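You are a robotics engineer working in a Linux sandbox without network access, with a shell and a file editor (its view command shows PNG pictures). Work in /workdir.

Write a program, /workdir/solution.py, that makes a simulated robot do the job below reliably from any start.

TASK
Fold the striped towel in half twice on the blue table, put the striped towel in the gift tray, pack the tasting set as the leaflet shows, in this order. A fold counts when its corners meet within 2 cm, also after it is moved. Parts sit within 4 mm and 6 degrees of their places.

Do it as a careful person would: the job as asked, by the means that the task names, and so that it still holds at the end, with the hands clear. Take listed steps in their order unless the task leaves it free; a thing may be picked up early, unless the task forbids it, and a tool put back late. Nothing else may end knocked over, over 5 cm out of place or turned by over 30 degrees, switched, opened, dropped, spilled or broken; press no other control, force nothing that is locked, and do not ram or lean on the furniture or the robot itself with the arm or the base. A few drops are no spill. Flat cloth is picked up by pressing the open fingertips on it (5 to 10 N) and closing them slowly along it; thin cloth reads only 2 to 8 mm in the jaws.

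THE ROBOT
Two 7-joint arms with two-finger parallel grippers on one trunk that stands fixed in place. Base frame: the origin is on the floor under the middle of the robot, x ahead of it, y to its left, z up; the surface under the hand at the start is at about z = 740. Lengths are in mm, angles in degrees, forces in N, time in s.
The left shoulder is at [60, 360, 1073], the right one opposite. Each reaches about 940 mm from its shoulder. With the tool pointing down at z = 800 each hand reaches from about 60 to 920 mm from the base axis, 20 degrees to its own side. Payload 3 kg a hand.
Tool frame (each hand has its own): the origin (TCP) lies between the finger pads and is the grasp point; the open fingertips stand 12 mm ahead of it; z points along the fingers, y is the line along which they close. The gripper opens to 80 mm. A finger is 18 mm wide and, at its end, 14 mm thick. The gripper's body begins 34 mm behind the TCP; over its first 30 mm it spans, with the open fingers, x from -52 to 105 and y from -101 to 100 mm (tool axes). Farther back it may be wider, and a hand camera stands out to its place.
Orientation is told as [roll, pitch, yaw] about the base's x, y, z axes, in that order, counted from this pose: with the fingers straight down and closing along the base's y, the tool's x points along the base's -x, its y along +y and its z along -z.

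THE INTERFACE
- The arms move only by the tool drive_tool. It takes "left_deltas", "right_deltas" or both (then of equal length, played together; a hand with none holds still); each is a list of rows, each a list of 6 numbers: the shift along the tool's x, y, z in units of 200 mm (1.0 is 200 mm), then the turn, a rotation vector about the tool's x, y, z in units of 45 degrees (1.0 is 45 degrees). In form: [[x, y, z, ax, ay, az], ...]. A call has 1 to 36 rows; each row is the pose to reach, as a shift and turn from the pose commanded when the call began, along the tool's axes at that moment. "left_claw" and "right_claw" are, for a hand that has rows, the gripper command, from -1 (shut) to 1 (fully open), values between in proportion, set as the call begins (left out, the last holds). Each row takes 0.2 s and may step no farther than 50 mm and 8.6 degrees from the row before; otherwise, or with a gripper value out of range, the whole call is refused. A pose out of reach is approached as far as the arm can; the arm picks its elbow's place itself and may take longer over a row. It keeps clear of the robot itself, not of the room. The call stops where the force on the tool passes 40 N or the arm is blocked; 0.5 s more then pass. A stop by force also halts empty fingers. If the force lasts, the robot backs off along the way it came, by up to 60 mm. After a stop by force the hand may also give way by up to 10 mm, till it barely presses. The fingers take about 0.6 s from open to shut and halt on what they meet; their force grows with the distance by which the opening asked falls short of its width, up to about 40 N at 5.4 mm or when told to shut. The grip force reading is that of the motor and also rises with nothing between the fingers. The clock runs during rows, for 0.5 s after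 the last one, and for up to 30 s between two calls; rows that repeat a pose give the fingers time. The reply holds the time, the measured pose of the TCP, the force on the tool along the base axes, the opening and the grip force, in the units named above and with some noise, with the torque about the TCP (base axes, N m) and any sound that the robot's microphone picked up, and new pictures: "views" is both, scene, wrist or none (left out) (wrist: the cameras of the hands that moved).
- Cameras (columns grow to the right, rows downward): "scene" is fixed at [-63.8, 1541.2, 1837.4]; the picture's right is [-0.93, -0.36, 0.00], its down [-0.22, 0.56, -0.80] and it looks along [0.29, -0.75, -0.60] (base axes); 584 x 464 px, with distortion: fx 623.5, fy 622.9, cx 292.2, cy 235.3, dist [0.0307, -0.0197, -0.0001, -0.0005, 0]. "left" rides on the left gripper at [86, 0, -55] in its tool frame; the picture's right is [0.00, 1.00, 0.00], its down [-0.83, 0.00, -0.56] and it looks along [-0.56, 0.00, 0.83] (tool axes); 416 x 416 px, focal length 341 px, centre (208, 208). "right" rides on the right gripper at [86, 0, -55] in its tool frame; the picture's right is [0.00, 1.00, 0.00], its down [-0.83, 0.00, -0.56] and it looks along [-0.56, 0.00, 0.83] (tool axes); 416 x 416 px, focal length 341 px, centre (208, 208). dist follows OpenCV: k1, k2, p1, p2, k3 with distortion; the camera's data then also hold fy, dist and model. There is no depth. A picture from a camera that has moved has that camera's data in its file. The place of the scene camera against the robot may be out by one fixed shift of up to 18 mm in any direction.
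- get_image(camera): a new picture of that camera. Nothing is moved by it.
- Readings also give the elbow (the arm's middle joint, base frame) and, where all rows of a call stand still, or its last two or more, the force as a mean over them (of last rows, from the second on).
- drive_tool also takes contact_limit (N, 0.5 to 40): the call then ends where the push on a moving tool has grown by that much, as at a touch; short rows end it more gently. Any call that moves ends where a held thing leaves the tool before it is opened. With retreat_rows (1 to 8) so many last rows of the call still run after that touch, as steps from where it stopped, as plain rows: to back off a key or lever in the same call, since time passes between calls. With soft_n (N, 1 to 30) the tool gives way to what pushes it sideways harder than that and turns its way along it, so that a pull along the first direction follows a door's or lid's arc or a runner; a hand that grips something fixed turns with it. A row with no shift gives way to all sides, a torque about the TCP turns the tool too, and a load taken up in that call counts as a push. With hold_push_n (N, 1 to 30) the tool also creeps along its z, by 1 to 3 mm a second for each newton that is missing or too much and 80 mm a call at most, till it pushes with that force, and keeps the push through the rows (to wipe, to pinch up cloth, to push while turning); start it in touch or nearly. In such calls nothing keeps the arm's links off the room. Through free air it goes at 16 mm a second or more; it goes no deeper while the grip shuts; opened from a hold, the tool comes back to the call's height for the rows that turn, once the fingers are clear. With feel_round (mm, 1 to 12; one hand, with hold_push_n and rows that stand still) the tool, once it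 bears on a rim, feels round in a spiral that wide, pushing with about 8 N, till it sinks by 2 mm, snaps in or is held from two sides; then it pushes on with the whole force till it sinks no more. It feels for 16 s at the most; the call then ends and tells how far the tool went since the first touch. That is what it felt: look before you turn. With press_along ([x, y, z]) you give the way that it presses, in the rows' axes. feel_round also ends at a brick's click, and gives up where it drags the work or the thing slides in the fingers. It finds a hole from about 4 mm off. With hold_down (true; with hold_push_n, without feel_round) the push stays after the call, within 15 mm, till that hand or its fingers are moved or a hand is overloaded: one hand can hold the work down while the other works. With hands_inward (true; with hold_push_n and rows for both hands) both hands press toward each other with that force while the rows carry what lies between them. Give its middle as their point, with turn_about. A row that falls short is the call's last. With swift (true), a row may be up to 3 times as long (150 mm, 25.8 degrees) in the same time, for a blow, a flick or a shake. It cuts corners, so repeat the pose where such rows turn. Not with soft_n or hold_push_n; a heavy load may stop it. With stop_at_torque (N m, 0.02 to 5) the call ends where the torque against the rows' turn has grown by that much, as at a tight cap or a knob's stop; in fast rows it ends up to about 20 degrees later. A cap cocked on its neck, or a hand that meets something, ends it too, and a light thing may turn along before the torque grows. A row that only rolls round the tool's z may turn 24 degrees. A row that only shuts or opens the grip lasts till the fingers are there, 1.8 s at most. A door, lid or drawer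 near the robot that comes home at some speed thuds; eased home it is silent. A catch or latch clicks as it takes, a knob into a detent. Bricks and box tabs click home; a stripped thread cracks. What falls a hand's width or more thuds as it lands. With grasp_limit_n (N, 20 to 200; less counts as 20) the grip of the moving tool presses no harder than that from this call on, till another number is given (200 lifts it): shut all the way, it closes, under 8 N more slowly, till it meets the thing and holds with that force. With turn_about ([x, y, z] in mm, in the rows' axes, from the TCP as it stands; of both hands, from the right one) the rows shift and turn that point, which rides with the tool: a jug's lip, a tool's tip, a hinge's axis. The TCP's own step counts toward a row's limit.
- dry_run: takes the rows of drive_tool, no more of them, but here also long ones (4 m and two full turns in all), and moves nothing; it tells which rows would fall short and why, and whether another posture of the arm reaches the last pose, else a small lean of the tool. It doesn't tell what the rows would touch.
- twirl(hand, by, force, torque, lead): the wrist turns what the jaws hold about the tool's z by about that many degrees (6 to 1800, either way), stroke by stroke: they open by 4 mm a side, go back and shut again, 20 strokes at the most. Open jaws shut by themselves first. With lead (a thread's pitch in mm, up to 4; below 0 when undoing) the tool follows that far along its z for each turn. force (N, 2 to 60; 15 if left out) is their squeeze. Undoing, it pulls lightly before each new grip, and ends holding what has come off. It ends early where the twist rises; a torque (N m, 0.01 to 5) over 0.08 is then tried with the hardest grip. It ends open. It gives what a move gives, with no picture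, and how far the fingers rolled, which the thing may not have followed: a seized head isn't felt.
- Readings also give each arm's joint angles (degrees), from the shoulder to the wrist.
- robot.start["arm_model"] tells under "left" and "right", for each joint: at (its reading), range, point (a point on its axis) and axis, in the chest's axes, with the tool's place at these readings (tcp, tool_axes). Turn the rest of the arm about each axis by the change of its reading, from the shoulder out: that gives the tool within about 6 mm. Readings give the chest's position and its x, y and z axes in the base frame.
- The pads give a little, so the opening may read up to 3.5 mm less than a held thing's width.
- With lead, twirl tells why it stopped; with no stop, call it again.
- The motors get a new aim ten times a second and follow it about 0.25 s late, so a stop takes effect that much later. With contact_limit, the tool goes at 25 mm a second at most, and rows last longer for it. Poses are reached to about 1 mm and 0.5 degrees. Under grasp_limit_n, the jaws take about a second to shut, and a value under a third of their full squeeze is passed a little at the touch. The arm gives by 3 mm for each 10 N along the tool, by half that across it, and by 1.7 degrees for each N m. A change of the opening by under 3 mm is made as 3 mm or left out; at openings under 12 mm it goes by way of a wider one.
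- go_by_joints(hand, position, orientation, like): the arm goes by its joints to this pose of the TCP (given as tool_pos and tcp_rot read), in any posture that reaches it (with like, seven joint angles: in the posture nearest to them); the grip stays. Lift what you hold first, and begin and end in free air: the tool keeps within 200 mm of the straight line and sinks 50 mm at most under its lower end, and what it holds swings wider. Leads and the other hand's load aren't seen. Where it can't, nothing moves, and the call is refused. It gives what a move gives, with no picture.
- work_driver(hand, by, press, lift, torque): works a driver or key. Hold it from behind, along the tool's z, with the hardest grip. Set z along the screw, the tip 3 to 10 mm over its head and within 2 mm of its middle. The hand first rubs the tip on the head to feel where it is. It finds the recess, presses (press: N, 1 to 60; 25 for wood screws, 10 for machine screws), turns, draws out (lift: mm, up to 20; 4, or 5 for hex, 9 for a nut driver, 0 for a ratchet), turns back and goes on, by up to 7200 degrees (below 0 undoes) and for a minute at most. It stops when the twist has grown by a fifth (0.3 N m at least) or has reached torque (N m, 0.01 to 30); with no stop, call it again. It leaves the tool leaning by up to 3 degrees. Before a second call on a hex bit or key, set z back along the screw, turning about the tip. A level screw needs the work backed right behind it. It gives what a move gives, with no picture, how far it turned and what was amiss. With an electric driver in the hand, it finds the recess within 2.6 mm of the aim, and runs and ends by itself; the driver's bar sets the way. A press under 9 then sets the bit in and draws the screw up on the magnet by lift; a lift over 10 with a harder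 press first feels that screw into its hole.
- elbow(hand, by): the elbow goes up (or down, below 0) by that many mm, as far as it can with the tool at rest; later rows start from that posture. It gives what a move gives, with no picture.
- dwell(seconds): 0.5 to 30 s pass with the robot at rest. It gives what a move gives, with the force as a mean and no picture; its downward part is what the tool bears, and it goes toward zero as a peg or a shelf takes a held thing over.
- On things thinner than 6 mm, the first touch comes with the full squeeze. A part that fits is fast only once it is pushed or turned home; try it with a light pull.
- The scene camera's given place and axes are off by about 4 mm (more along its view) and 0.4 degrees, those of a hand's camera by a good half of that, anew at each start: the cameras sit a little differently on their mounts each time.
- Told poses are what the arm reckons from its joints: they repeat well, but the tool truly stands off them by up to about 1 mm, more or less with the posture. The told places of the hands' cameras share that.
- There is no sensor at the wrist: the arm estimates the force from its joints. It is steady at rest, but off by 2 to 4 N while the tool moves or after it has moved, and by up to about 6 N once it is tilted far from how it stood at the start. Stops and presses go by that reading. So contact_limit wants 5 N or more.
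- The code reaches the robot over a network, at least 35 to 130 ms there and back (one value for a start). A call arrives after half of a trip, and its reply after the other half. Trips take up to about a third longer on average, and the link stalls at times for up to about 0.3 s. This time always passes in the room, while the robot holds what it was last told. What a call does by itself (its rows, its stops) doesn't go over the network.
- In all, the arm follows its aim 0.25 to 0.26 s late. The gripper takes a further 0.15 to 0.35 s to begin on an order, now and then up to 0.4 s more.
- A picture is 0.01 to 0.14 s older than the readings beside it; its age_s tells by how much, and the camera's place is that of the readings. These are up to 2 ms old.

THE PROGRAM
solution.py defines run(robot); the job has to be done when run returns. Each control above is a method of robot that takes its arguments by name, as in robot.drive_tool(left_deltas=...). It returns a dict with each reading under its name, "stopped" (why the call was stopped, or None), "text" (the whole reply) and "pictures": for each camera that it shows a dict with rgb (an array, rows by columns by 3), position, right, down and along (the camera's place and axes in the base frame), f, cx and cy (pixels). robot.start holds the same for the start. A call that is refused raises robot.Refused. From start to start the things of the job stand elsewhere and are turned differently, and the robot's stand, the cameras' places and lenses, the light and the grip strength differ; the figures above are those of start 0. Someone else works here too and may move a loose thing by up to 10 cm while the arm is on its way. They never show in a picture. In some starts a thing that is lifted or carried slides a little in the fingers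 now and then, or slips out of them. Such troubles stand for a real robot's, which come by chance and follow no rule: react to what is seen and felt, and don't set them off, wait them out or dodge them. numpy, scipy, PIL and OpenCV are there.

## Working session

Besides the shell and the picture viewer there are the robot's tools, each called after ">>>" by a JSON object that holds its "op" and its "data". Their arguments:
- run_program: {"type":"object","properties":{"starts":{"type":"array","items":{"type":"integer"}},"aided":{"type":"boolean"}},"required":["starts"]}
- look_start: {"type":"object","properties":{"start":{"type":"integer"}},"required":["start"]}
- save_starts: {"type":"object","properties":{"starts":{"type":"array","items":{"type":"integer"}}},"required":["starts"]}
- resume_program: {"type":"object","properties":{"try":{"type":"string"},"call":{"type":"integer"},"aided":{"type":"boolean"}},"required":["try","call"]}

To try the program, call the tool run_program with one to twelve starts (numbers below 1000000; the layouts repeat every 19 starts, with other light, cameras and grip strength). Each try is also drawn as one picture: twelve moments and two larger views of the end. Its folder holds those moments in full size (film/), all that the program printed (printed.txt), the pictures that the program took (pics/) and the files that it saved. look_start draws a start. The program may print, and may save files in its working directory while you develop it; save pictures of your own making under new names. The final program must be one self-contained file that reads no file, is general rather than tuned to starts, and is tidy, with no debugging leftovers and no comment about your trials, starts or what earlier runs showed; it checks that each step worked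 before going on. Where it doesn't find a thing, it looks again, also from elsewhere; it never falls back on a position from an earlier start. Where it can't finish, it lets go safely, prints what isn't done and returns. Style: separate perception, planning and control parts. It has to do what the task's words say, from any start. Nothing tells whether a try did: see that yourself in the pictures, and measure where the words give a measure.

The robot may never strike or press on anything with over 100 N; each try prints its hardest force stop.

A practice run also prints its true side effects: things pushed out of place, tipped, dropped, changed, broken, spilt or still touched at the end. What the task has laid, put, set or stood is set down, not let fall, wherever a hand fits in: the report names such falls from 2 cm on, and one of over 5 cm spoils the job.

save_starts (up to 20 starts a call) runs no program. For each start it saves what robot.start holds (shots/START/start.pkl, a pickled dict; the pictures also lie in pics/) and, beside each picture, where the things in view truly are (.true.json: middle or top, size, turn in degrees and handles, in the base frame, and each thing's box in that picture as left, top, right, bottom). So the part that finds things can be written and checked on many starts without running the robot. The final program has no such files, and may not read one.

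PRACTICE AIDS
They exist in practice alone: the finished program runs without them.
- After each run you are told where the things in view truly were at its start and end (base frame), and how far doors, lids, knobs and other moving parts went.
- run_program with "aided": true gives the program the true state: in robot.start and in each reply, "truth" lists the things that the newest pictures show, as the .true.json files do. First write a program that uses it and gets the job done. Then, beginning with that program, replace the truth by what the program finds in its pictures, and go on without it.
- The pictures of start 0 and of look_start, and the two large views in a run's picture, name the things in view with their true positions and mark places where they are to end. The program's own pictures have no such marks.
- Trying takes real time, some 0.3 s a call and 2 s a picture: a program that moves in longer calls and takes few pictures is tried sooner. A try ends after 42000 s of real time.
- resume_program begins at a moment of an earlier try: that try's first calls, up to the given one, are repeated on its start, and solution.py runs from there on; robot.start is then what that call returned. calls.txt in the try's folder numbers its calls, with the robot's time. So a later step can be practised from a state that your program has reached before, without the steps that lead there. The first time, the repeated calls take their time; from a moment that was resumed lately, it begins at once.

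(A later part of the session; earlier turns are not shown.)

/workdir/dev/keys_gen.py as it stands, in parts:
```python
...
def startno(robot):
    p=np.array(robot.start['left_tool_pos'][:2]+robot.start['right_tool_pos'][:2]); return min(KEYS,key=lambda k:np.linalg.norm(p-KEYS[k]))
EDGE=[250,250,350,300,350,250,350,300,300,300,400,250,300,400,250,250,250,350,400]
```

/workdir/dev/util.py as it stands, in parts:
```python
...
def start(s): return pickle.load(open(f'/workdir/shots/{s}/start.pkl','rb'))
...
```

View /workdir/tmp/a.png

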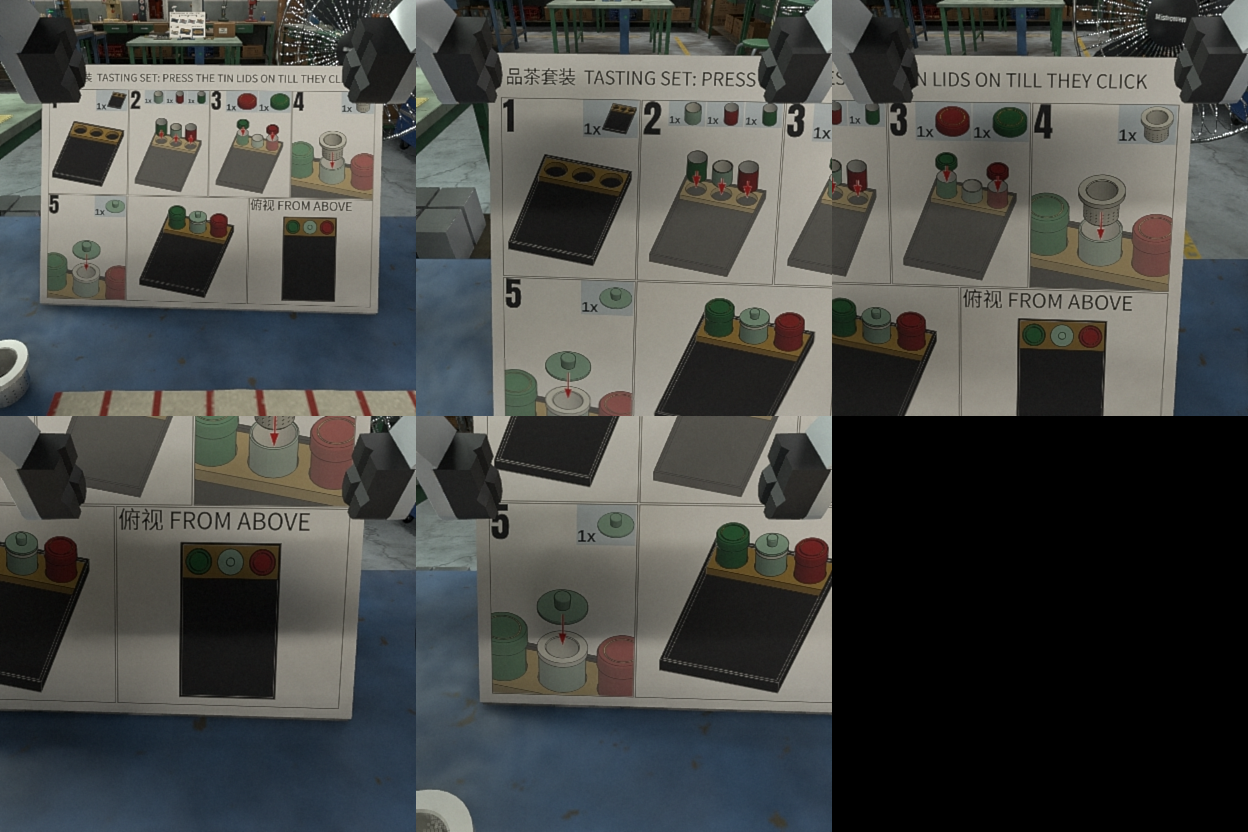

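```bash
cd /workdir; cat > dev/base1.py <<'E'
import numpy as np, pickle, cv2, json
from scipy.spatial.transform import Rotation as Rot
_LOG=open('log.txt','w')
def print(*a):
    _LOG.write(' '.join(str(x) for x in a)+'\n'); _LOG.flush()
R0=np.diag([-1.,1.,-1.])
X=np.array([1.,0,0]); Y=np.array([0,1.,0]); Z=np.array([0,0,1.]); H=('left','right')
def rpy(r,p,y): return Rot.from_euler('xyz',[r,p,y],degrees=True).as_matrix()@R0
def unit(v): v=np.array(v,float); return v/np.linalg.norm(v)
def tilt(R,u,deg): return Rot.from_rotvec(np.cross(Z,u)*np.radians(deg)).as_matrix()@R
def op(mm): return mm/40-1
class Bot:
    def __init__(s,robot):
        s.r=robot; s.last=robot.start; s.truth=robot.start.get('truth'); s.shots=[]; s.errs=[]
    def pose(s,h): return np.array(s.last[h+'_tool_pos'],float),rpy(*s.last[h+'_tcp_rot'])
    def gap(s,h): return s.last[h+'_finger_gap']
    def rel(s,h,d,R=None): p,Q=s.pose(h); return (p+np.array(d,float),Q if R is None else R)
    def call(s,rows,claw=None,tag=None,**kw):
        a={h+'_deltas':v for h,v in rows.items()}
        if claw: a.update({h+'_claw':float(op(c)) for h,c in claw.items()})
        if tag: kw['views']='wrist'
        s.last=s.r.drive_tool(**a,**kw); s.note(s.last,tag)
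        if s.last['stopped']: print('STOPPED',s.last['stopped'][:90],[s.last[h+'_tool_pos'] for h in rows])
        return s.last
    def note(s,r,tag):
        if r.get('truth') is not None: s.truth=r['truth']
        if tag:
            for c,p in r['pictures'].items():
                s.shots.append(dict({k:v for k,v in p.items() if k!='rgb'},png=cv2.imencode('.png',p['rgb'])[1],tag=tag,cam=c,truth=r.get('truth'),tcp=s.pose(c) if c in H else None,gap=s.gap(c) if c in H else None))
            pickle.dump(s.shots,open('shots.pkl','wb'))
    def still(s,hs,n=1,**kw): return s.call({h:[[0.]*6]*n for h in hs},**kw)
    def go(s,step=40,ang=7,hold=0,wait=0,tag=None,**kw):
        W={h:kw.pop(h) for h in H if h in kw}; W={h:w if isinstance(w,list) else [w] for h,w in W.items()}
        n=max(map(len,W.values())); W={h:[s.pose(h)]+w+[w[-1]]*(n-len(w)) for h,w in W.items()}
        W={h:[(np.array(p,float),R) for p,R in w] for h,w in W.items()}
        P={h:[w[0]]*wait for h,w in W.items()}
        for i in range(n):
            rv={h:Rot.from_matrix(w[i][1].T@w[i+1][1]).as_rotvec() for h,w in W.items()}
            k=max(1,*(int(np.ceil(max(np.linalg.norm(w[i+1][0]-w[i][0])/step,np.degrees(np.linalg.norm(rv[h]))/ang))) for h,w in W.items()))
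            for h,w in W.items(): P[h]+=[(w[i][0]+(w[i+1][0]-w[i][0])*j/k,w[i][1]@Rot.from_rotvec(rv[h]*j/k).as_matrix()) for j in range(1,k+1)]
        P={h:v+[v[-1]]*hold for h,v in P.items()}; N=len(P[h])
        for i in range(0,N,36):
            rows={}
            for h,v in P.items():
                p,R=s.pose(h); rows[h]=[list(map(float,np.r_[R.T@(q-p)/200,Rot.from_matrix(R.T@Q).as_rotvec()/(np.pi/4)])) for q,Q in v[i:i+36]]
            s.call(rows,tag=tag if i+36>=N else None,**kw)
            if s.last['stopped']: return False
            if 'short by' in s.last['text']:
                print('SHORT',[l[:200] for l in s.last['text'].split('\n') if 'short by' in l],[(s.last[h+'_tool_pos'],[int(a) for a in s.last[h+'_joint angles']]) for h in P]); return False
        for h,v in P.items():
            p,R=s.pose(h); e=p-v[-1][0]; s.errs.append((s.last['time'],h[0],e.round(1).tolist(),round(np.degrees(Rot.from_matrix(R.T@v[-1][1]).magnitude()),1),step))
        json.dump(s.errs,open('errs.json','w'))
        return True
    def pic(s,c,tag):
        r=s.r.get_image(camera=c); s.note(r,tag); return r['pictures'][c]
    def say(s,tag='',hands=H):
        l=s.last
        print(tag,'t',l['time'],*[f"| {h[0]} {l[h+'_tool_pos']} Fz{l[h+'_wrist_force'][2]} gap {l[h+'_finger_gap']}" for h in hands])
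def things(t): return t['things'] if isinstance(t,dict) else t
def find(t,name,key='centre'): return [o for o in things(t) if o['name']==name and key in o]
CAMP=np.array([86,0,-55.]); CAMA=np.array([-.5615,0,.8275])
def lookat(target,d,yaw,pitch,roll=0):
    R=rpy(roll,pitch,yaw)
    return (np.array(target,float)-R@CAMA*d-R@CAMP,R)
def towel(b):
    t=find(b.truth,'striped towel')
    return t[0] if t else None
def corners(b): return np.array(towel(b)['own_corners'])
def tw(b,tag=''):
    t=towel(b); print(tag,t and (np.array(t['own_corners'])-[b.E,0,740]).astype(int).tolist(),t and t['top_z']-740)
def spread(b,tag):
    c=corners(b); tw(b,tag+' SPREAD %.1f'%max(np.linalg.norm(p-q) for p in c for q in c))
E
cat > dev/c4.py <<'E'
def pinch1(b,h,g,R,W,F=6):
    for k in range(3):
        b.go(**{h:(np.r_[g[:2],757],R)},claw={h:W},step=15)
        b.still([h],5,hold_push_n=F)
        b.still([h],claw={h:0},grasp_limit_n=30,hold_push_n=F)
        if b.last['stopped']: b.still([h],2,claw={h:0},grasp_limit_n=30)
        if .8<b.gap(h)<12: return
        b.say('miss',[h]); b.go(**{h:b.rel(h,Z*15)})
def midfold(b,W,xe,yc,sg,bias=3,zr=20):
    near,far='right','left'
    NL,NR,FR,FL=corners(b); u=unit((FL+FR-NL-NR)*[1,1,0]); a=np.degrees(np.arctan2(u[1],u[0])); n=np.cross(Z,u)
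    g={near:(NL+NR)/2+u*20-n*sg*bias,far:(FL+FR)/2-u*20-n*sg*bias}; R=rpy(0,0,a); D=np.linalg.norm(g['left']-g['right'])
    b.go(right=(np.r_[g[near][0]+20,g[near][1]-20,1060],rpy(0,8,a)),left=(np.r_[g[far][0]+50,g[far][1]+20,1060],rpy(0,8,a)),tag='towel')
    b.go(**{h:(np.r_[g[h][:2],860],R) for h in H},claw={h:W for h in H},tag='hover')
    b.go(**{h:(np.r_[g[h][:2],775],R) for h in H})
    for h in H: pinch1(b,h,g[h],R,W)
    b.say('pinched')
    R1=rpy(0,0,0); xs={near:xe+20,far:xe+20+D}; ys=yc+sg*98
    P=lambda h,s,z,t=0:([xs[h],ys-sg*s,740+z],tilt(R1,Y*sg,t))
    t=15 if sg>0 else 0
    b.go(**{h:[b.rel(h,Z*60),b.rel(h,Z*215),P(h,255,222,t)] for h in H},step=25,hold=3,tag='hang1'); tw(b,'hang')
    b.go(**{h:[P(h,165,184,t*.6),P(h,60,85),P(h,20,zr+17),P(h,0,zr)] for h in H},step=20)
    b.still(H,claw={h:40 for h in H})
    b.go(**{h:[b.rel(h,Z*130)] for h in H},step=25,tag='up1'); tw(b,'up')
YAW={'left':-90,'right':90}
def lean(h,th): return tilt(rpy(0,0,YAW[h]),-X,th)
def tippose(h,tip,th,W):
    t=np.radians(th); zt=np.array([np.sin(t),0,-np.cos(t)]); yt=np.array([np.cos(t),0,np.sin(t)])
    return (np.array(tip,float)+W/2*yt-12*zt,lean(h,th))
def pagelift(b,E,e,ys,th=18,hh=18,push=10,inw=14,name='lift'):
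    hs=list(ys); T=lambda h,x,z,t=th,W=80:tippose(h,[x,ys[h],740+z],t,W)
    b.go(**{h:T(h,e-8,100) for h in hs},claw={h:80 for h in hs},tag=name+'hover')
    b.go(**{h:T(h,e-8,25) for h in hs},step=25)
    xp=min(e+push,E-12)
    b.go(**{h:T(h,e-2,-hh) for h in hs},step=12)
    b.go(**{h:[T(h,xp,-hh),T(h,min(xp+8,E-8),0,26),T(h,xp+inw,14,32)] for h in hs},step=6,ang=3,tag=name); tw(b,name)
    for W1,dx,z in((50,4,22),(24,7,28),(0,9,32)):
        b.go(**{h:T(h,xp+inw+dx,z,32,W1) for h in hs},step=9,wait=1,claw={h:W1 for h in hs},tag=name+'shut' if W1==0 else None)
    b.say('closed',hs); tw(b)
def sfold(b,E,ys,sg,out=250,k=9,rad=148,low=17):
    P=lambda h,x,z,t=0,dy=0:([E+x,ys[h]+dy,740+z],lean(h,t))
    b.go(**{h:[P(h,40,120),P(h,60,250),P(h,30,325),P(h,-22,325),P(h,-22,320)] for h in H},step=25,hold=3,tag='hang2'); tw(b,'hang')
    b.go(**{h:[P(h,-22,250),P(h,20,248),P(h,100,228,-5),P(h,175,165,-10),P(h,226,92,-15),P(h,out,45,-15)] for h in H},step=20,tag='out'); tw(b,'out')
    m=out-134
    b.go(**{h:[P(h,m+85,rad-70,-10),P(h,m+40,rad-25,-10),P(h,m,rad,-10)] for h in H},step=20,tag='top'); tw(b,'top')
    A=lambda h,a,t:P(h,m-(rad-8*a/60)*np.sin(np.radians(a)),4+(rad-4-8*a/60)*np.cos(np.radians(a)),t)
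    b.go(**{h:[A(h,20,0),A(h,40,8),A(h,58,12)] for h in H},step=20,tag='look'); tw(b,'look')
    c=corners(b); xe=c[2:,0].mean()-E
    hc='left' if sg<0 else 'right'; dy=c[2:,1].mean()-(ys[hc]-22*sg)
    b.go(**{h:[P(h,xe+k+14,42,15,dy),P(h,xe+k,low,15,dy)] for h in H},step=12,tag='land'); tw(b,'land')
    b.still(H,claw={h:24 for h in H})
    b.go(**{h:[b.rel(h,[-12,0,10]),b.rel(h,[-16,0,50]),b.rel(h,[0,0,120],lean(h,0))] for h in H},step=15,tag='folded'); spread(b,'folded')
def survey(b):
    b.go(left=lookat([520,290,740],600,0,26),right=lookat([520,-300,740],600,0,26),claw={h:80 for h in H},tag='survey')
    b.go(right=lookat([780,-40,860],480,10,-25),left=lookat([600,230,740],430,-20,10),tag='leaflet')
E
cat > dev/e12.py <<'E'
def run(robot):
    b=Bot(robot); s=startno(robot); b.E=E=EDGE[s%19]
    d,inw,rad,k,off,dd_=  {0:(29,14,148,9,98,1),19:(26,14,156,9,70,-1),38:(32,14,148,9,98,-1),57:(29,18,140,9,55,1),1:(29,14,152,9,98,1),9:(29,18,152,11,80,-1),11:(27,14,148,11,98,-1),14:(29,14,160,9,80,1),3:(29,18,156,9,98,1),8:(29,14,148,9,70,-1),13:(31,14,152,9,98,-1),2:(29,14,152,7,80,1)}[s]
    print('start',s,d,inw,rad,k,off,dd_)
    survey(b); b.pic('scene',None)
    tray=find(robot.start['truth'],'gift tray','top') or find(b.shots[0]['truth'],'gift tray','top'); tray=tray[0]
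    ty=towel(b)['centre'][1]
    sg=1 if ty<-30 else -1; yc=-25 if sg>0 else float(np.clip(ty-20,-40,10))
    midfold(b,30,E-d-3,yc,sg,zr=28 if sg>0 else 19)
    c=corners(b); xe=c[:2,0].min(); yf=c[:2,1].mean()
    ys={'left':yf-22,'right':yf-197+26} if sg<0 else {'right':yf+22,'left':yf+197-26}
    b.go(right=([E+80,yc-150,930],rpy(0,0,60)),left=([E+230,yc+160,930],rpy(0,0,-60)),claw={h:80 for h in H},tag='strip')
    pagelift(b,E,xe,ys,inw=inw)
    if min(b.gap(h) for h in H)<1: return
    sfold(b,E,ys,sg,out=278-d,k=k,rad=rad)
    c=corners(b)
    b.go(left=([E+150,250,950],rpy(0,0,-60)),tag='pack')
    yg=c[:,1].mean()+sg*off; xe=c[:,0].min()
    pagelift(b,E,xe,{'right':yg},inw=inw,push=12,name='lift4')
    if b.gap('right')<1: return
    b.go(right=[([E+35,yg,860],lean('right',10)),([E+70,yg,945],lean('right',0))],step=20,hold=2,tag='hang4'); tw(b,'hang')
    b.go(left=lookat([E+70,yg,860],330,-90,-20),tag='side4')
    b.go(left=([E+170,300,1000],rpy(0,0,-60)))
    C=np.array(tray['top']); yaw=(tray['yaw']-90+50)%180-50
    R=rpy(0,0,yaw); dd=R[:,1]*dd_; C=C+R[:,0]*(off-98)*sg
    P=lambda s,z,t=0:(C+dd*s+Z*z,tilt(R,dd,t))
    b.go(right=[P(-78,200),P(-78,175)],step=25,hold=3,tag='over'); tw(b,'over')
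    b.go(right=[P(-76,150),P(-45,135,5),P(20,90,12),P(52,48,15),P(65,24,15)],step=15,tag='in'); tw(b,'in')
    b.still(['right'],claw={'right':22})
    b.go(right=[b.rel('right',dd*6+Z*25),b.rel('right',Z*150,R)],step=15)
    b.go(right=lookat(C,330,yaw,20),claw={'right':80},tag='tray'); spread(b,'tray')
    print('tray centre',tray['top'],towel(b)['centre'])
E
cat dev/keys_gen.py | cut -c1-300; cat dev/base1.py dev/keys_gen.py dev/c4.py dev/e12.py > solution.py; python -c "import ast;ast.parse(open('solution.py').read())"
```

```text
KEYS= {3: (515.1, 156.4, 467.5, -305.4), 84: (487.6, 249.3, 511.6, -203.1), 8: (580.1, 316.7, 589.0, -182.2), 5: (608.3, 239.5, 629.8, -272.2), 17: (482.3, 50.9, 473.6, -410.7), 76: (517.3, 155.7, 494.0, -215.7), 27: (612.8, 197.3, 534.6, -169.6), 46: (466.1, 217.5, 619.8, -241.3), 95: (514.5, 186.3
def startno(robot):
    p=np.array(robot.start['left_tool_pos'][:2]+robot.start['right_tool_pos'][:2]); return min(KEYS,key=lambda k:np.linalg.norm(p-KEYS[k]))
EDGE=[250,250,350,300,350,250,350,300,300,300,400,250,300,400,250,250,250,350,400]
```

>>> {"op": "run_program", "data": {"starts": [0,19,38,57,1,9,11,14,3,8,13,2], "aided": true}}

```text
start 0: the program ran to its end; ended at 113 s after 47 calls; force stops 0; side effects: none; picture: runs/016_start0/film.png
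truly, at the start (base frame, mm): striped towel middle [460.0, 10.0, 741.0], its own corners [[311.0, 206.0, 741.0], [313.0, -188.0, 742.0], [610.0, -187.0, 741.0], [608.0, 208.0, 741.0]], 98% lying open; blue table top [590.0, 10.0, 740.0], turned -90.0 degrees; gift tray top [540.0, -321.0, 745.0], turned 102.0 degrees; gift tray middle [506.0, -328.0, 752.0], turned 102.0 degrees; tea caddy middle [565.0, 345.0, 772.0], turned -120.0 degrees; tea caddy middle [402.0, 289.0, 772.0], turned -98.0 degrees; tasting cup middle [651.0, 464.0, 765.0], turned -124.0 degrees; cup infuser middle [612.0, 256.0, 760.0], turned 102.0 degrees; cup lid middle [485.0, 499.0, 752.0], turned 132.0 degrees; caddy lid middle [407.0, 363.0, 749.0], turned -93.0 degrees; caddy lid middle [309.0, 261.0, 749.0], turned -114.0 degrees; samples carton middle [825.0, -430.0, 805.0], turned -93.0 degrees; leaflet middle [809.0, 57.0, 873.0], turned -92.0 degrees
truly, at the end (base frame, mm): striped towel middle [533.0, -343.0, 756.0], its own corners [[544.0, -331.0, 758.0], [553.0, -254.0, 746.0], [577.0, -250.0, 746.0], [582.0, -254.0, 746.0]], 21% lying open; blue table top [590.0, 10.0, 740.0], turned -90.0 degrees; gift tray top [540.0, -321.0, 745.0], turned 102.0 degrees; gift tray middle [506.0, -328.0, 752.0], turned 102.0 degrees; tea caddy middle [565.0, 345.0, 772.0], turned -120.0 degrees; tea caddy middle [402.0, 289.0, 772.0], turned -98.0 degrees; tasting cup middle [651.0, 464.0, 765.0], turned -124.0 degrees; cup infuser middle [612.0, 256.0, 760.0], turned 102.0 degrees; cup lid middle [485.0, 499.0, 752.0], turned 132.0 degrees; caddy lid middle [407.0, 363.0, 749.0], turned -93.0 degrees; caddy lid middle [309.0, 261.0, 749.0], turned -114.0 degrees; samples carton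 middle [825.0, -430.0, 805.0], turned -93.0 degrees

start 19: the program ran to its end; ended at 49 s after 24 calls; force stops 0; side effects: set towel is still touched; picture: runs/016_start19/film.png
truly, at the start (base frame, mm): striped towel middle [460.0, 10.0, 741.0], its own corners [[311.0, 206.0, 741.0], [313.0, -188.0, 742.0], [610.0, -187.0, 741.0], [608.0, 208.0, 741.0]], 98% lying open; blue table top [590.0, 10.0, 740.0], turned -90.0 degrees; gift tray top [540.0, -321.0, 745.0], turned 102.0 degrees; gift tray middle [506.0, -328.0, 752.0], turned 102.0 degrees; tea caddy middle [565.0, 345.0, 772.0], turned -120.0 degrees; tea caddy middle [402.0, 289.0, 772.0], turned -98.0 degrees; tasting cup middle [651.0, 464.0, 765.0], turned -124.0 degrees; cup infuser middle [612.0, 256.0, 760.0], turned 102.0 degrees; cup lid middle [485.0, 499.0, 752.0], turned 132.0 degrees; caddy lid middle [407.0, 363.0, 749.0], turned -93.0 degrees; caddy lid middle [309.0, 261.0, 749.0], turned -114.0 degrees; samples carton middle [825.0, -430.0, 805.0], turned -93.0 degrees; leaflet middle [809.0, 57.0, 873.0], turned -92.0 degrees
truly, at the end (base frame, mm): striped towel middle [375.0, -24.0, 745.0], its own corners [[235.0, 57.0, 796.0], [262.0, 6.0, 749.0], [522.0, 74.0, 742.0], [519.0, 78.0, 742.0]], 47% lying open; blue table top [590.0, 10.0, 740.0], turned -90.0 degrees; gift tray top [540.0, -321.0, 745.0], turned 102.0 degrees; gift tray middle [506.0, -328.0, 752.0], turned 102.0 degrees; tea caddy middle [565.0, 345.0, 772.0], turned -120.0 degrees; tea caddy middle [402.0, 289.0, 772.0], turned -98.0 degrees; tasting cup middle [651.0, 464.0, 765.0], turned -124.0 degrees; cup infuser middle [612.0, 256.0, 760.0], turned 102.0 degrees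; cup lid middle [485.0, 499.0, 752.0], turned 132.0 degrees; caddy lid middle [407.0, 363.0, 749.0], turned -93.0 degrees

start 38: the program ran to its end; ended at 90 s after 39 calls; force stops 0; side effects: none; picture: runs/016_start38/film.png
truly, at the start (base frame, mm): striped towel middle [460.0, 10.0, 741.0], its own corners [[311.0, 206.0, 741.0], [313.0, -188.0, 742.0], [610.0, -187.0, 741.0], [608.0, 208.0, 741.0]], 98% lying open; blue table top [590.0, 10.0, 740.0], turned -90.0 degrees; gift tray top [540.0, -321.0, 745.0], turned 102.0 degrees; gift tray middle [506.0, -328.0, 752.0], turned 102.0 degrees; tea caddy middle [565.0, 345.0, 772.0], turned -120.0 degrees; tea caddy middle [402.0, 289.0, 772.0], turned -98.0 degrees; tasting cup middle [651.0, 464.0, 765.0], turned -124.0 degrees; cup infuser middle [612.0, 256.0, 760.0], turned 102.0 degrees; cup lid middle [485.0, 499.0, 752.0], turned 132.0 degrees; caddy lid middle [407.0, 363.0, 749.0], turned -93.0 degrees; caddy lid middle [309.0, 261.0, 749.0], turned -114.0 degrees; leaflet middle [809.0, 57.0, 873.0], turned -92.0 degrees; samples carton middle [825.0, -430.0, 805.0], turned -93.0 degrees
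truly, at the end (base frame, mm): striped towel middle [288.0, -7.0, 744.0], its own corners [[288.0, 84.0, 748.0], [223.0, 66.0, 708.0], [227.0, 88.0, 735.0], [227.0, 88.0, 733.0]], 24% lying open; blue table top [590.0, 10.0, 740.0], turned -90.0 degrees; gift tray top [540.0, -321.0, 745.0], turned 102.0 degrees; gift tray middle [506.0, -328.0, 752.0], turned 102.0 degrees; tea caddy middle [565.0, 345.0, 772.0], turned -120.0 degrees; tea caddy middle [402.0, 289.0, 772.0], turned -98.0 degrees; tasting cup middle [651.0, 464.0, 765.0], turned -124.0 degrees; cup infuser middle [612.0, 256.0, 760.0], turned 102.0 degrees; cup lid middle [485.0, 499.0, 752.0], turned 132.0 degrees; caddy lid middle [407.0, 363.0, 749.0], turned -93.0 degrees; caddy lid middle [309.0, 261.0, 749.0], turned -114.0 degrees

start 57: the program ran to its end; ended at 114 s after 47 calls; force stops 0; side effects: none; picture: runs/016_start57/film.png
truly, at the start (base frame, mm): striped towel middle [460.0, 10.0, 741.0], its own corners [[311.0, 206.0, 741.0], [313.0, -188.0, 742.0], [610.0, -187.0, 741.0], [608.0, 208.0, 741.0]], 98% lying open; blue table top [590.0, 10.0, 740.0], turned -90.0 degrees; gift tray top [540.0, -321.0, 745.0], turned 102.0 degrees; gift tray middle [506.0, -329.0, 752.0], turned 102.0 degrees; tea caddy middle [565.0, 345.0, 772.0], turned -120.0 degrees; tea caddy middle [402.0, 288.0, 772.0], turned -98.0 degrees; tasting cup middle [651.0, 464.0, 765.0], turned -124.0 degrees; cup infuser middle [612.0, 256.0, 760.0], turned 102.0 degrees; cup lid middle [485.0, 499.0, 752.0], turned 132.0 degrees; caddy lid middle [407.0, 363.0, 749.0], turned -93.0 degrees; caddy lid middle [310.0, 261.0, 749.0], turned -114.0 degrees; leaflet middle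 [809.0, 56.0, 873.0], turned -92.0 degrees; samples carton middle [825.0, -430.0, 805.0], turned -93.0 degrees
truly, at the end (base frame, mm): striped towel middle [469.0, -326.0, 760.0], its own corners [[546.0, -290.0, 754.0], [544.0, -289.0, 756.0], [510.0, -227.0, 746.0], [492.0, -268.0, 746.0]], 21% lying open; blue table top [590.0, 10.0, 740.0], turned -90.0 degrees; gift tray top [540.0, -321.0, 745.0], turned 102.0 degrees; gift tray middle [506.0, -329.0, 752.0], turned 102.0 degrees; tea caddy middle [565.0, 345.0, 772.0], turned -120.0 degrees; tea caddy middle [402.0, 288.0, 772.0], turned -98.0 degrees; tasting cup middle [651.0, 464.0, 765.0], turned -124.0 degrees; cup infuser middle [612.0, 256.0, 760.0], turned 102.0 degrees; cup lid middle [485.0, 499.0, 752.0], turned 132.0 degrees; caddy lid middle [407.0, 363.0, 749.0], turned -93.0 degrees; samples carton middle [825.0, -430.0, 805.0], turned -93.0 degrees

start 1: the program ran to its end; ended at 88 s after 39 calls; force stops 0; side effects: set towel on the floor; picture: runs/016_start1/film.png
truly, at the start (base frame, mm): striped towel middle [460.0, -140.0, 741.0], its own corners [[311.0, 56.0, 741.0], [313.0, -338.0, 742.0], [610.0, -337.0, 741.0], [608.0, 58.0, 741.0]], 98% lying open; blue table top [590.0, -140.0, 740.0], turned -90.0 degrees; gift tray top [569.0, -482.0, 745.0], turned 96.0 degrees; gift tray middle [535.0, -485.0, 752.0], turned 96.0 degrees; tea caddy middle [594.0, 139.0, 772.0], turned -131.0 degrees; tea caddy middle [678.0, 169.0, 772.0], turned 79.0 degrees; tasting cup middle [502.0, 146.0, 765.0], turned 145.0 degrees; cup infuser middle [336.0, 120.0, 760.0], turned 87.0 degrees; cup lid middle [479.0, 307.0, 752.0], turned 155.0 degrees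; caddy lid middle [410.0, 215.0, 749.0], turned -90.0 degrees; caddy lid middle [417.0, 137.0, 749.0], turned -88.0 degrees; leaflet middle [814.0, -119.0, 873.0], turned -91.0 degrees; samples carton middle [825.0, -580.0, 805.0], turned -93.0 degrees
truly, at the end (base frame, mm): striped towel middle [216.0, 115.0, 38.0], its own corners [[254.0, 163.0, 26.0], [210.0, 226.0, 1.0], [295.0, 194.0, 1.0], [298.0, 161.0, 1.0]], 23% lying open; blue table top [590.0, -140.0, 740.0], turned -90.0 degrees; gift tray top [569.0, -482.0, 745.0], turned 96.0 degrees; gift tray middle [535.0, -485.0, 752.0], turned 96.0 degrees; tea caddy middle [594.0, 139.0, 772.0], turned -131.0 degrees; tea caddy middle [678.0, 169.0, 772.0], turned 79.0 degrees; tasting cup middle [502.0, 146.0, 765.0], turned 145.0 degrees; cup infuser middle [335.0, 121.0, 760.0], turned 83.0 degrees; cup lid middle [479.0, 307.0, 752.0], turned 155.0 degrees; caddy lid middle [410.0, 215.0, 749.0], turned -90.0 degrees; caddy lid middle [417.0, 137.0, 749.0], turned -88.0 degrees

start 9: the program ran to its end; ended at 52 s after 24 calls; force stops 0; side effects: set towel is still touched; picture: runs/016_start9/film.png
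truly, at the start (base frame, mm): striped towel middle [510.0, 10.0, 741.0], its own corners [[361.0, 206.0, 741.0], [363.0, -188.0, 742.0], [660.0, -187.0, 741.0], [658.0, 208.0, 741.0]], 98% lying open; blue table top [640.0, 10.0, 740.0], turned -90.0 degrees; gift tray top [538.0, -367.0, 745.0], turned -87.0 degrees; gift tray middle [572.0, -365.0, 752.0], turned -87.0 degrees; tea caddy middle [562.0, 301.0, 772.0], turned 159.0 degrees; tea caddy middle [667.0, 430.0, 772.0], turned 61.0 degrees; tasting cup middle [654.0, 307.0, 765.0], turned 111.0 degrees; cup infuser middle [372.0, 396.0, 760.0], turned 171.0 degrees; cup lid middle [535.0, 427.0, 752.0], turned 172.0 degrees; caddy lid middle [450.0, 398.0, 749.0], turned -87.0 degrees; caddy lid middle [423.0, 310.0, 749.0], turned -94.0 degrees; leaflet middle [813.0, 10.0, 873.0], turned -100.0 degrees
truly, at the end (base frame, mm): striped towel middle [425.0, -20.0, 746.0], its own corners [[285.0, 61.0, 797.0], [320.0, 11.0, 752.0], [573.0, 77.0, 742.0], [569.0, 80.0, 742.0]], 47% lying open; blue table top [640.0, 10.0, 740.0], turned -90.0 degrees; gift tray top [538.0, -367.0, 745.0], turned -87.0 degrees; gift tray middle [572.0, -365.0, 752.0], turned -87.0 degrees; tea caddy middle [562.0, 301.0, 772.0], turned 159.0 degrees; tea caddy middle [667.0, 430.0, 772.0], turned 61.0 degrees; tasting cup middle [654.0, 307.0, 765.0], turned 111.0 degrees; cup infuser middle [372.0, 396.0, 760.0], turned 171.0 degrees; cup lid middle [535.0, 427.0, 752.0], turned 172.0 degrees; caddy lid middle [450.0, 398.0, 749.0], turned -87.0 degrees; caddy lid middle [423.0, 310.0, 749.0], turned -94.0 degrees

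start 11: the program ran to its end; ended at 97 s after 39 calls; force stops 3, the hardest at 50 N; side effects: set towel on the floor; picture: runs/016_start11/film.png
truly, at the start (base frame, mm): striped towel middle [450.0, 78.0, 741.0], its own corners [[311.0, 282.0, 741.0], [293.0, -112.0, 742.0], [589.0, -126.0, 741.0], [608.0, 268.0, 741.0]], 99% lying open; blue table top [590.0, 60.0, 740.0], turned -90.0 degrees; gift tray top [465.0, -369.0, 745.0], turned 44.0 degrees; gift tray middle [441.0, -345.0, 752.0], turned 44.0 degrees; tea caddy middle [546.0, 452.0, 772.0], turned 1.0 degrees; tea caddy middle [662.0, 378.0, 772.0], turned 50.0 degrees; tasting cup middle [488.0, 353.0, 765.0], turned -84.0 degrees; cup infuser middle [306.0, 402.0, 760.0], turned -2.0 degrees; cup lid middle [645.0, 553.0, 752.0], turned 75.0 degrees; caddy lid middle [389.0, 412.0, 749.0], turned -80.0 degrees; caddy lid middle [394.0, 333.0, 749.0], turned -91.0 degrees; leaflet middle [797.0, 105.0, 873.0], turned -84.0 degrees
truly, at the end (base frame, mm): striped towel middle [275.0, 21.0, 25.0], its own corners [[231.0, 11.0, 13.0], [233.0, 30.0, 10.0], [277.0, 10.0, 1.0], [288.0, 66.0, 1.0]], 16% lying open; blue table top [590.0, 60.0, 740.0], turned -90.0 degrees; gift tray middle [441.0, -345.0, 752.0], turned 44.0 degrees; tea caddy middle [546.0, 452.0, 772.0], turned 1.0 degrees; tea caddy middle [662.0, 378.0, 772.0], turned 50.0 degrees; tasting cup middle [488.0, 353.0, 765.0], turned -84.0 degrees; cup infuser middle [306.0, 402.0, 760.0], turned -2.0 degrees; cup lid middle [645.0, 553.0, 752.0], turned 75.0 degrees; caddy lid middle [389.0, 412.0, 749.0], turned -80.0 degrees; caddy lid middle [394.0, 333.0, 749.0], turned -91.0 degrees

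start 14: the program ran to its end; ended at 53 s after 24 calls; force stops 0; side effects: set towel on the floor; picture: runs/016_start14/film.png
truly, at the start (base frame, mm): striped towel middle [460.0, -40.0, 741.0], its own corners [[311.0, 156.0, 741.0], [313.0, -238.0, 742.0], [610.0, -237.0, 741.0], [608.0, 158.0, 741.0]], 98% lying open; blue table top [590.0, -40.0, 740.0], turned -90.0 degrees; gift tray top [490.0, -385.0, 745.0], turned -178.0 degrees; gift tray middle [491.0, -419.0, 752.0], turned -178.0 degrees; tea caddy middle [663.0, 363.0, 772.0], turned -68.0 degrees; tea caddy middle [398.0, 208.0, 772.0], turned 71.0 degrees; tasting cup middle [591.0, 279.0, 765.0], turned -10.0 degrees; cup infuser middle [688.0, 262.0, 760.0], turned -128.0 degrees; cup lid middle [495.0, 336.0, 752.0], turned 47.0 degrees; caddy lid middle [405.0, 312.0, 749.0], turned -95.0 degrees; caddy lid middle [493.0, 228.0, 749.0], turned -83.0 degrees; leaflet middle [740.0, -49.0, 873.0], turned -96.0 degrees; samples carton middle [825.0, -480.0, 805.0], turned -93.0 degrees
truly, at the end (base frame, mm): striped towel middle [266.0, -82.0, 25.0], its own corners [[149.0, -15.0, 88.0], [156.0, -57.0, 59.0], [251.0, -220.0, 1.0], [207.0, -174.0, 2.0]], 33% lying open; blue table top [590.0, -40.0, 740.0], turned -90.0 degrees; gift tray top [490.0, -385.0, 745.0], turned -178.0 degrees; gift tray middle [491.0, -419.0, 752.0], turned -178.0 degrees; tea caddy middle [663.0, 363.0, 772.0], turned -68.0 degrees; tea caddy middle [398.0, 208.0, 772.0], turned 71.0 degrees; tasting cup middle [591.0, 279.0, 765.0], turned -10.0 degrees; cup infuser middle [688.0, 262.0, 760.0], turned -128.0 degrees; cup lid middle [495.0, 336.0, 752.0], turned 47.0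 degrees; caddy lid middle [405.0, 312.0, 749.0], turned -95.0 degrees; caddy lid middle [493.0, 228.0, 749.0], turned -83.0 degrees

start 3: the program ran to its end; ended at 67 s after 28 calls; force stops 2, the hardest at 42 N; side effects: none; picture: runs/016_start3/film.png
truly, at the start (base frame, mm): striped towel middle [510.0, -90.0, 741.0], its own corners [[361.0, 106.0, 741.0], [363.0, -288.0, 742.0], [660.0, -287.0, 741.0], [658.0, 108.0, 741.0]], 98% lying open; blue table top [640.0, -90.0, 740.0], turned -90.0 degrees; gift tray top [531.0, -505.0, 745.0], turned -107.0 degrees; gift tray middle [563.0, -515.0, 752.0], turned -107.0 degrees; tea caddy middle [681.0, 223.0, 772.0], turned 96.0 degrees; tea caddy middle [605.0, 367.0, 772.0], turned 143.0 degrees; tasting cup middle [552.0, 183.0, 765.0], turned 32.0 degrees; cup infuser middle [382.0, 297.0, 760.0], turned 85.0 degrees; cup lid middle [706.0, 382.0, 752.0], turned 126.0 degrees; caddy lid middle [506.0, 289.0, 749.0], turned -94.0 degrees; caddy lid middle [466.0, 153.0, 749.0], turned -107.0 degrees; leaflet middle [861.0, -34.0, 873.0], turned -89.0 degrees
truly, at the end (base frame, mm): striped towel middle [331.0, -54.0, 748.0], its own corners [[425.0, -3.0, 741.0], [281.0, -194.0, 743.0], [386.0, -133.0, 757.0], [362.0, -124.0, 756.0]], 26% lying open; blue table top [640.0, -90.0, 740.0], turned -90.0 degrees; gift tray middle [563.0, -515.0, 752.0], turned -107.0 degrees; tea caddy middle [681.0, 223.0, 772.0], turned 96.0 degrees; tea caddy middle [605.0, 367.0, 772.0], turned 143.0 degrees; tasting cup middle [552.0, 183.0, 765.0], turned 32.0 degrees; cup infuser middle [382.0, 297.0, 760.0], turned 85.0 degrees; cup lid middle [706.0, 382.0, 752.0], turned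 126.0 degrees; caddy lid middle [506.0, 289.0, 749.0], turned -94.0 degrees; caddy lid middle [466.0, 153.0, 749.0], turned -107.0 degrees

start 8: the program ran to its end; ended at 93 s after 39 calls; force stops 0; side effects: none; picture: runs/016_start8/film.png
truly, at the start (base frame, mm): striped towel middle [477.0, 18.0, 741.0], its own corners [[335.0, 219.0, 741.0], [324.0, -175.0, 742.0], [620.0, -184.0, 741.0], [632.0, 211.0, 741.0]], 100% lying open; blue table top [640.0, 10.0, 740.0], turned -90.0 degrees; gift tray top [589.0, -349.0, 745.0], turned 161.0 degrees; gift tray middle [578.0, -381.0, 752.0], turned 161.0 degrees; tea caddy middle [467.0, 522.0, 772.0], turned -82.0 degrees; tea caddy middle [739.0, 451.0, 772.0], turned 6.0 degrees; tasting cup middle [534.0, 423.0, 765.0], turned 84.0 degrees; cup infuser middle [724.0, 305.0, 760.0], turned 120.0 degrees; cup lid middle [366.0, 265.0, 752.0], turned -17.0 degrees; caddy lid middle [410.0, 359.0, 749.0], turned -104.0 degrees; caddy lid middle [563.0, 264.0, 749.0], turned -72.0 degrees; leaflet middle [864.0, 36.0, 873.0], turned -93.0 degrees; samples carton middle [875.0, -430.0, 805.0], turned -93.0 degrees
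truly, at the end (base frame, mm): striped towel middle [334.0, -9.0, 742.0], its own corners [[323.0, 85.0, 752.0], [267.0, 82.0, 726.0], [272.0, 92.0, 726.0], [274.0, 91.0, 723.0]], 25% lying open; blue table top [640.0, 10.0, 740.0], turned -90.0 degrees; gift tray middle [578.0, -381.0, 752.0], turned 161.0 degrees; tea caddy middle [467.0, 522.0, 772.0], turned -82.0 degrees; tea caddy middle [739.0, 451.0, 772.0], turned 6.0 degrees; tasting cup middle [534.0, 423.0, 765.0], turned 84.0 degrees; cup infuser middle [724.0, 305.0, 760.0], turned 120.0 degrees; cup lid middle [366.0, 265.0, 752.0], turned -17.0 degrees; caddy lid middle [410.0, 359.0, 749.0], turned -104.0 degrees; caddy lid middle [563.0, 264.0, 749.0], turned -72.0 degrees

start 13: the program ran to its end; ended at 57 s after 28 calls; force stops 0; side effects: set towel is still touched; picture: runs/016_start13/film.png
truly, at the start (base frame, mm): striped towel middle [568.0, -116.0, 741.0], its own corners [[406.0, 70.0, 741.0], [435.0, -323.0, 742.0], [731.0, -303.0, 741.0], [703.0, 91.0, 741.0]], 100% lying open; blue table top [740.0, -140.0, 740.0], turned -90.0 degrees; gift tray top [648.0, -535.0, 745.0], turned -111.0 degrees; gift tray middle [680.0, -547.0, 752.0], turned -111.0 degrees; tea caddy middle [592.0, 201.0, 772.0], turned -10.0 degrees; tea caddy middle [754.0, 178.0, 772.0], turned -64.0 degrees; tasting cup middle [800.0, -34.0, 765.0], turned -99.0 degrees; cup infuser middle [726.0, 319.0, 760.0], turned -164.0 degrees; cup lid middle [572.0, 332.0, 752.0], turned 77.0 degrees; caddy lid middle [479.0, 208.0, 749.0], turned -81.0 degrees; caddy lid middle [513.0, 123.0, 749.0], turned -99.0 degrees; gummed tape dispenser feed button middle [739.0, 705.0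, 885.0], slid to -0.0 (shut 0.0, open 4.0); gummed tape dispenser power switch middle [738.0, 790.0, 900.0], turned to 70.0 degrees (shut 0.0, open 70.0)
truly, at the end (base frame, mm): striped towel middle [518.0, -7.0, 744.0], its own corners [[356.0, -96.0, 733.0], [389.0, -62.0, 770.0], [669.0, -99.0, 741.0], [653.0, -122.0, 741.0]], 50% lying open; blue table top [740.0, -140.0, 740.0], turned -90.0 degrees; gift tray top [648.0, -535.0, 745.0], turned -111.0 degrees; gift tray middle [680.0, -547.0, 752.0], turned -111.0 degrees; tea caddy middle [592.0, 201.0, 772.0], turned -10.0 degrees; tea caddy middle [754.0, 178.0, 772.0], turned -64.0 degrees; tasting cup middle [800.0, -34.0, 765.0], turned -99.0 degrees; cup infuser middle [726.0, 319.0, 760.0], turned -164.0 degrees; cup lid middle [572.0, 332.0, 752.0], turned 77.0 degrees; caddy lid middle [479.0, 208.0, 749.0], turned -81.0 degrees; caddy lid middle [513.0, 123.0, 749.0], turned -99.0 degrees
truly, parts that move: gummed tape dispenser feed button slides from 0 (shut) to 4 (open) mm: -0 at the start, -0 to -0 on the way, -0 at the end; gummed tape dispenser power switch turns from 0 (shut) to 70 (open) degrees: 70 at the start, 70 to 70 on the way, 70 at the end

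start 2: the program ran to its end; ended at 91 s after 39 calls; force stops 0; side effects: set towel on the floor; picture: runs/016_start2/film.png
truly, at the start (base frame, mm): striped towel middle [543.0, 77.0, 741.0], its own corners [[394.0, 273.0, 741.0], [397.0, -121.0, 742.0], [693.0, -119.0, 741.0], [690.0, 275.0, 741.0]], 98% lying open; blue table top [690.0, 60.0, 740.0], turned -90.0 degrees; gift tray top [589.0, -308.0, 745.0], turned 82.0 degrees; gift tray middle [555.0, -304.0, 752.0], turned 82.0 degrees; tea caddy middle [617.0, 555.0, 772.0], turned 28.0 degrees; tea caddy middle [761.0, 228.0, 772.0], turned 46.0 degrees; tasting cup middle [635.0, 384.0, 765.0], turned 33.0 degrees; cup infuser middle [739.0, 389.0, 760.0], turned -13.0 degrees; cup lid middle [530.0, 530.0, 752.0], turned -148.0 degrees; caddy lid middle [540.0, 430.0, 749.0], turned -70.0 degrees; caddy lid middle [517.0, 330.0, 749.0], turned -98.0 degrees; leaflet middle [921.0, 46.0, 873.0], turned -89.0 degrees
truly, at the end (base frame, mm): striped towel middle [346.0, -2.0, 15.0], its own corners [[323.0, 89.0, 1.0], [365.0, 86.0, 1.0], [397.0, 96.0, 2.0], [393.0, 88.0, 13.0]], 22% lying open; blue table top [690.0, 60.0, 740.0], turned -90.0 degrees; gift tray top [589.0, -308.0, 745.0], turned 82.0 degrees; gift tray middle [555.0, -304.0, 752.0], turned 82.0 degrees; tea caddy middle [761.0, 228.0, 772.0], turned 46.0 degrees; tasting cup middle [635.0, 384.0, 765.0], turned 33.0 degrees; cup infuser middle [739.0, 389.0, 760.0], turned -13.0 degrees; cup lid middle [530.0, 530.0, 752.0], turned -148.0 degrees; caddy lid middle [517.0, 330.0, 749.0], turned -98.0 degrees
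```

```bash
cd /workdir; for s in 0 19 38 57 9 8 2; do cat runs/016_start$s/log.txt | cut -c1-150 | sed 's/, /,/g' | grep -v -e pinched -e '^hang' ; done
```

```text
start 0 29 14 148 9 98 1
up [[-27,76,-4],[-26,72,-6],[272,76,2],[270,78,2]] 17.0
lift [[-10,71,38],[-12,67,32],[272,76,2],[270,78,2]] 38.0
closed t 49.4 | l [248.8,52.8,782.8] Fz0.0 gap 2.3 | r [249.8,-97.2,781.8] Fz0.3 gap 2.3
 [[-2,64,45],[-2,61,44],[272,76,2],[270,78,2]] 45.0
out [[250,63,47],[249,60,47],[-29,84,-7],[-29,83,-8]] 47.0
top [[116,64,150],[115,61,150],[-28,85,-10],[-28,84,-12]] 150.0
look [[-4,63,79],[-5,60,78],[-25,82,-24],[-22,80,-27]] 79.0
land [[-16,69,22],[-16,66,21],[-38,83,-22],[-32,82,-27]] 29.0
folded SPREAD 22.0 [[-25,82,-24],[-21,77,-41],[-19,84,-42],[-16,83,-44]] 14.0
lift4 [[-29,71,-6],[-33,66,-19],[-29,82,-26],[-23,81,-29]] 29.0
closed t 92.5 | r [254.3,-16.8,782.1] Fz-0.5 gap 2.0
 [[-23,57,-1],[-29,76,-24],[-28,83,-26],[-24,82,-29]] 40.0
over [[356,-432,109],[302,-254,6],[326,-250,6],[331,-254,6]] 176.0
in [[292,-324,23],[304,-255,6],[327,-251,7],[332,-255,6]] 61.0
tray SPREAD 88.3 [[294,-331,18],[303,-254,6],[327,-250,6],[332,-254,6]] 56.0
tray centre [540.0,-321.0,745.0] [533.0,-343.0,756.0]
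start 19 26 14 156 9 70 -1
up [[-26,66,-5],[15,-1,1],[272,74,2],[269,78,2]] 19.0
lift [[-28,56,11],[13,1,2],[272,74,2],[269,78,2]] 38.0
closed t 48.6 | l [251.0,10.7,781.5] Fz1.5 gap 3.1 | r [250.7,-138.6,782.7] Fz0.8 gap 0.7
 [[-15,57,56],[12,7,9],[272,74,2],[269,78,2]] 56.0
start 38 32 14 148 9 98 -1
up [[-28,75,-4],[-26,71,-7],[270,74,1],[269,76,3]] 19.0
lift [[-10,69,38],[-11,66,33],[270,74,1],[269,76,3]] 38.0
closed t 52.7 | l [247.8,51.6,783.0] Fz2.5 gap 2.6 | r [249.0,-98.1,782.9] Fz2.9 gap 2.6
 [[-5,61,47],[-4,58,45],[270,73,1],[269,76,3]] 47.0
out [[247,59,48],[246,56,48],[-21,82,0],[-22,82,-1]] 48.0
top [[114,61,152],[113,58,152],[-21,82,0],[-22,82,-1]] 152.0
look [[-8,59,81],[-8,56,80],[-21,82,0],[-22,82,-1]] 81.0
land [[-14,69,24],[-14,66,23],[-28,84,0],[-27,83,-7]] 30.0
folded SPREAD 70.2 [[21,81,8],[-17,78,-51],[-22,89,-24],[-21,88,-26]] 24.0
lift4 [[38,84,8],[-26,62,-29],[-23,84,-6],[-23,83,-8]] 33.0
closed t 89.8 | r [254.9,-14.0,782.7] Fz2.5 gap 0.0
 [[38,84,8],[-27,66,-32],[-23,88,-5],[-23,88,-7]] 30.0
start 57 29 18 140 9 55 1
up [[-27,76,-4],[-25,72,-6],[272,75,2],[270,77,2]] 19.0
lift [[-3,71,41],[-5,67,36],[272,75,2],[270,77,2]] 41.0
closed t 50.0 | l [253.0,52.3,781.7] Fz-1.4 gap 2.3 | r [254.1,-96.7,782.8] Fz1.6 gap 2.3
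 [[6,66,37],[5,59,38],[272,75,2],[270,77,2]] 39.0
out [[248,63,38],[248,56,41],[-24,68,-11],[22,61,1]] 44.0
top [[114,65,135],[114,59,138],[-24,68,-12],[22,61,1]] 138.0
look [[5,65,65],[4,58,67],[-25,69,-14],[22,61,1]] 67.0
land [[10,55,15],[9,49,19],[-33,64,-11],[16,56,0]] 29.0
folded SPREAD 60.9 [[17,60,21],[7,55,26],[-20,66,-27],[15,55,1]] 30.0
lift4 [[34,62,12],[31,61,18],[-25,49,-12],[19,56,1]] 28.0
closed t 90.3 | r [258.9,4.3,782.8] Fz0.7 gap 2.9
 [[47,60,9],[46,58,13],[-16,47,-6],[34,57,1]] 37.0
over [[312,-421,122],[310,-425,129],[315,-367,139],[240,-266,6]] 172.0
in [[292,-293,17],[290,-293,20],[256,-228,6],[239,-269,5]] 54.0
tray SPREAD 73.0 [[296,-290,14],[294,-289,16],[260,-227,6],[242,-268,6]] 52.0
tray centre [540.0,-321.0,745.0] [469.0,-326.0,760.0]
start 9 29 18 152 11 80 -1
up [[-25,71,-5],[17,4,1],[273,77,2],[269,80,2]] 23.0
lift [[-27,59,6],[16,7,2],[273,77,2],[269,80,2]] 39.0
closed t 52.2 | l [305.1,15.6,782.9] Fz-1.4 gap 3.3 | r [306.0,-133.5,782.6] Fz-0.2 gap 0.0
 [[-15,61,57],[20,11,12],[273,77,2],[269,80,2]] 57.0
start 8 29 14 148 9 70 -1
up [[-27,85,-3],[-25,82,-6],[272,83,2],[270,85,2]] 18.0
lift [[-9,81,35],[-11,78,31],[272,82,2],[270,85,3]] 35.0
closed t 48.7 | l [298.8,61.6,783.0] Fz0.5 gap 2.4 | r [299.3,-87.7,781.9] Fz-0.4 gap 2.2
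 [[-1,76,42],[-1,72,41],[272,82,2],[270,85,3]] 42.0
out [[248,75,44],[248,71,45],[-28,93,-13],[-26,92,-17]] 45.0
top [[116,75,147],[115,71,147],[-27,91,-22],[-17,90,-28]] 147.0
look [[-5,75,75],[-6,72,75],[-26,91,-23],[-16,90,-28]] 75.0
land [[-11,81,21],[-12,77,21],[-39,90,-17],[-20,88,-29]] 26.0
folded SPREAD 59.0 [[9,86,12],[-34,80,-28],[-30,90,-27],[-18,89,-31]] 24.0
lift4 [[24,85,12],[-33,82,-14],[-28,92,-14],[-26,91,-17]] 24.0
closed t 92.7 | r [294.2,15.6,781.9] Fz-0.2 gap 0.2
 [[23,85,12],[-33,82,-14],[-28,92,-14],[-26,91,-17]] 24.0
start 2 29 14 152 7 80 1
up [[-29,93,17],[-8,67,1],[273,95,2],[267,98,2]] 19.0
lift [[-12,89,41],[-20,78,16],[273,95,2],[267,98,2]] 41.0
closed t 54.3 | l [348.3,57.9,781.9] Fz-0.1 gap 2.6 | r [347.4,-90.7,782.0] Fz0.7 gap 2.6
 [[-5,84,48],[-11,75,32],[273,95,2],[267,97,2]] 48.0
out [[251,84,48],[235,75,43],[-25,101,-5],[-21,104,-4]] 48.0
top [[119,83,157],[102,75,151],[-26,101,-5],[-21,104,-5]] 157.0
look [[-9,84,83],[-19,76,70],[-26,101,-5],[-21,104,-5]] 83.0
land [[-19,103,25],[-24,98,11],[-21,110,1],[-15,113,0]] 36.0
folded SPREAD 74.3 [[-27,89,-739],[15,86,-739],[47,96,-738],[43,88,-727]] -690.0
lift4 [[-27,89,-739],[15,86,-739],[47,96,-738],[43,88,-727]] -690.0
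closed t 91.1 | r [351.9,10.5,781.7] Fz0.4 gap 0.0
 [[-27,89,-739],[15,86,-739],[47,96,-738],[43,88,-727]] -690.0
```

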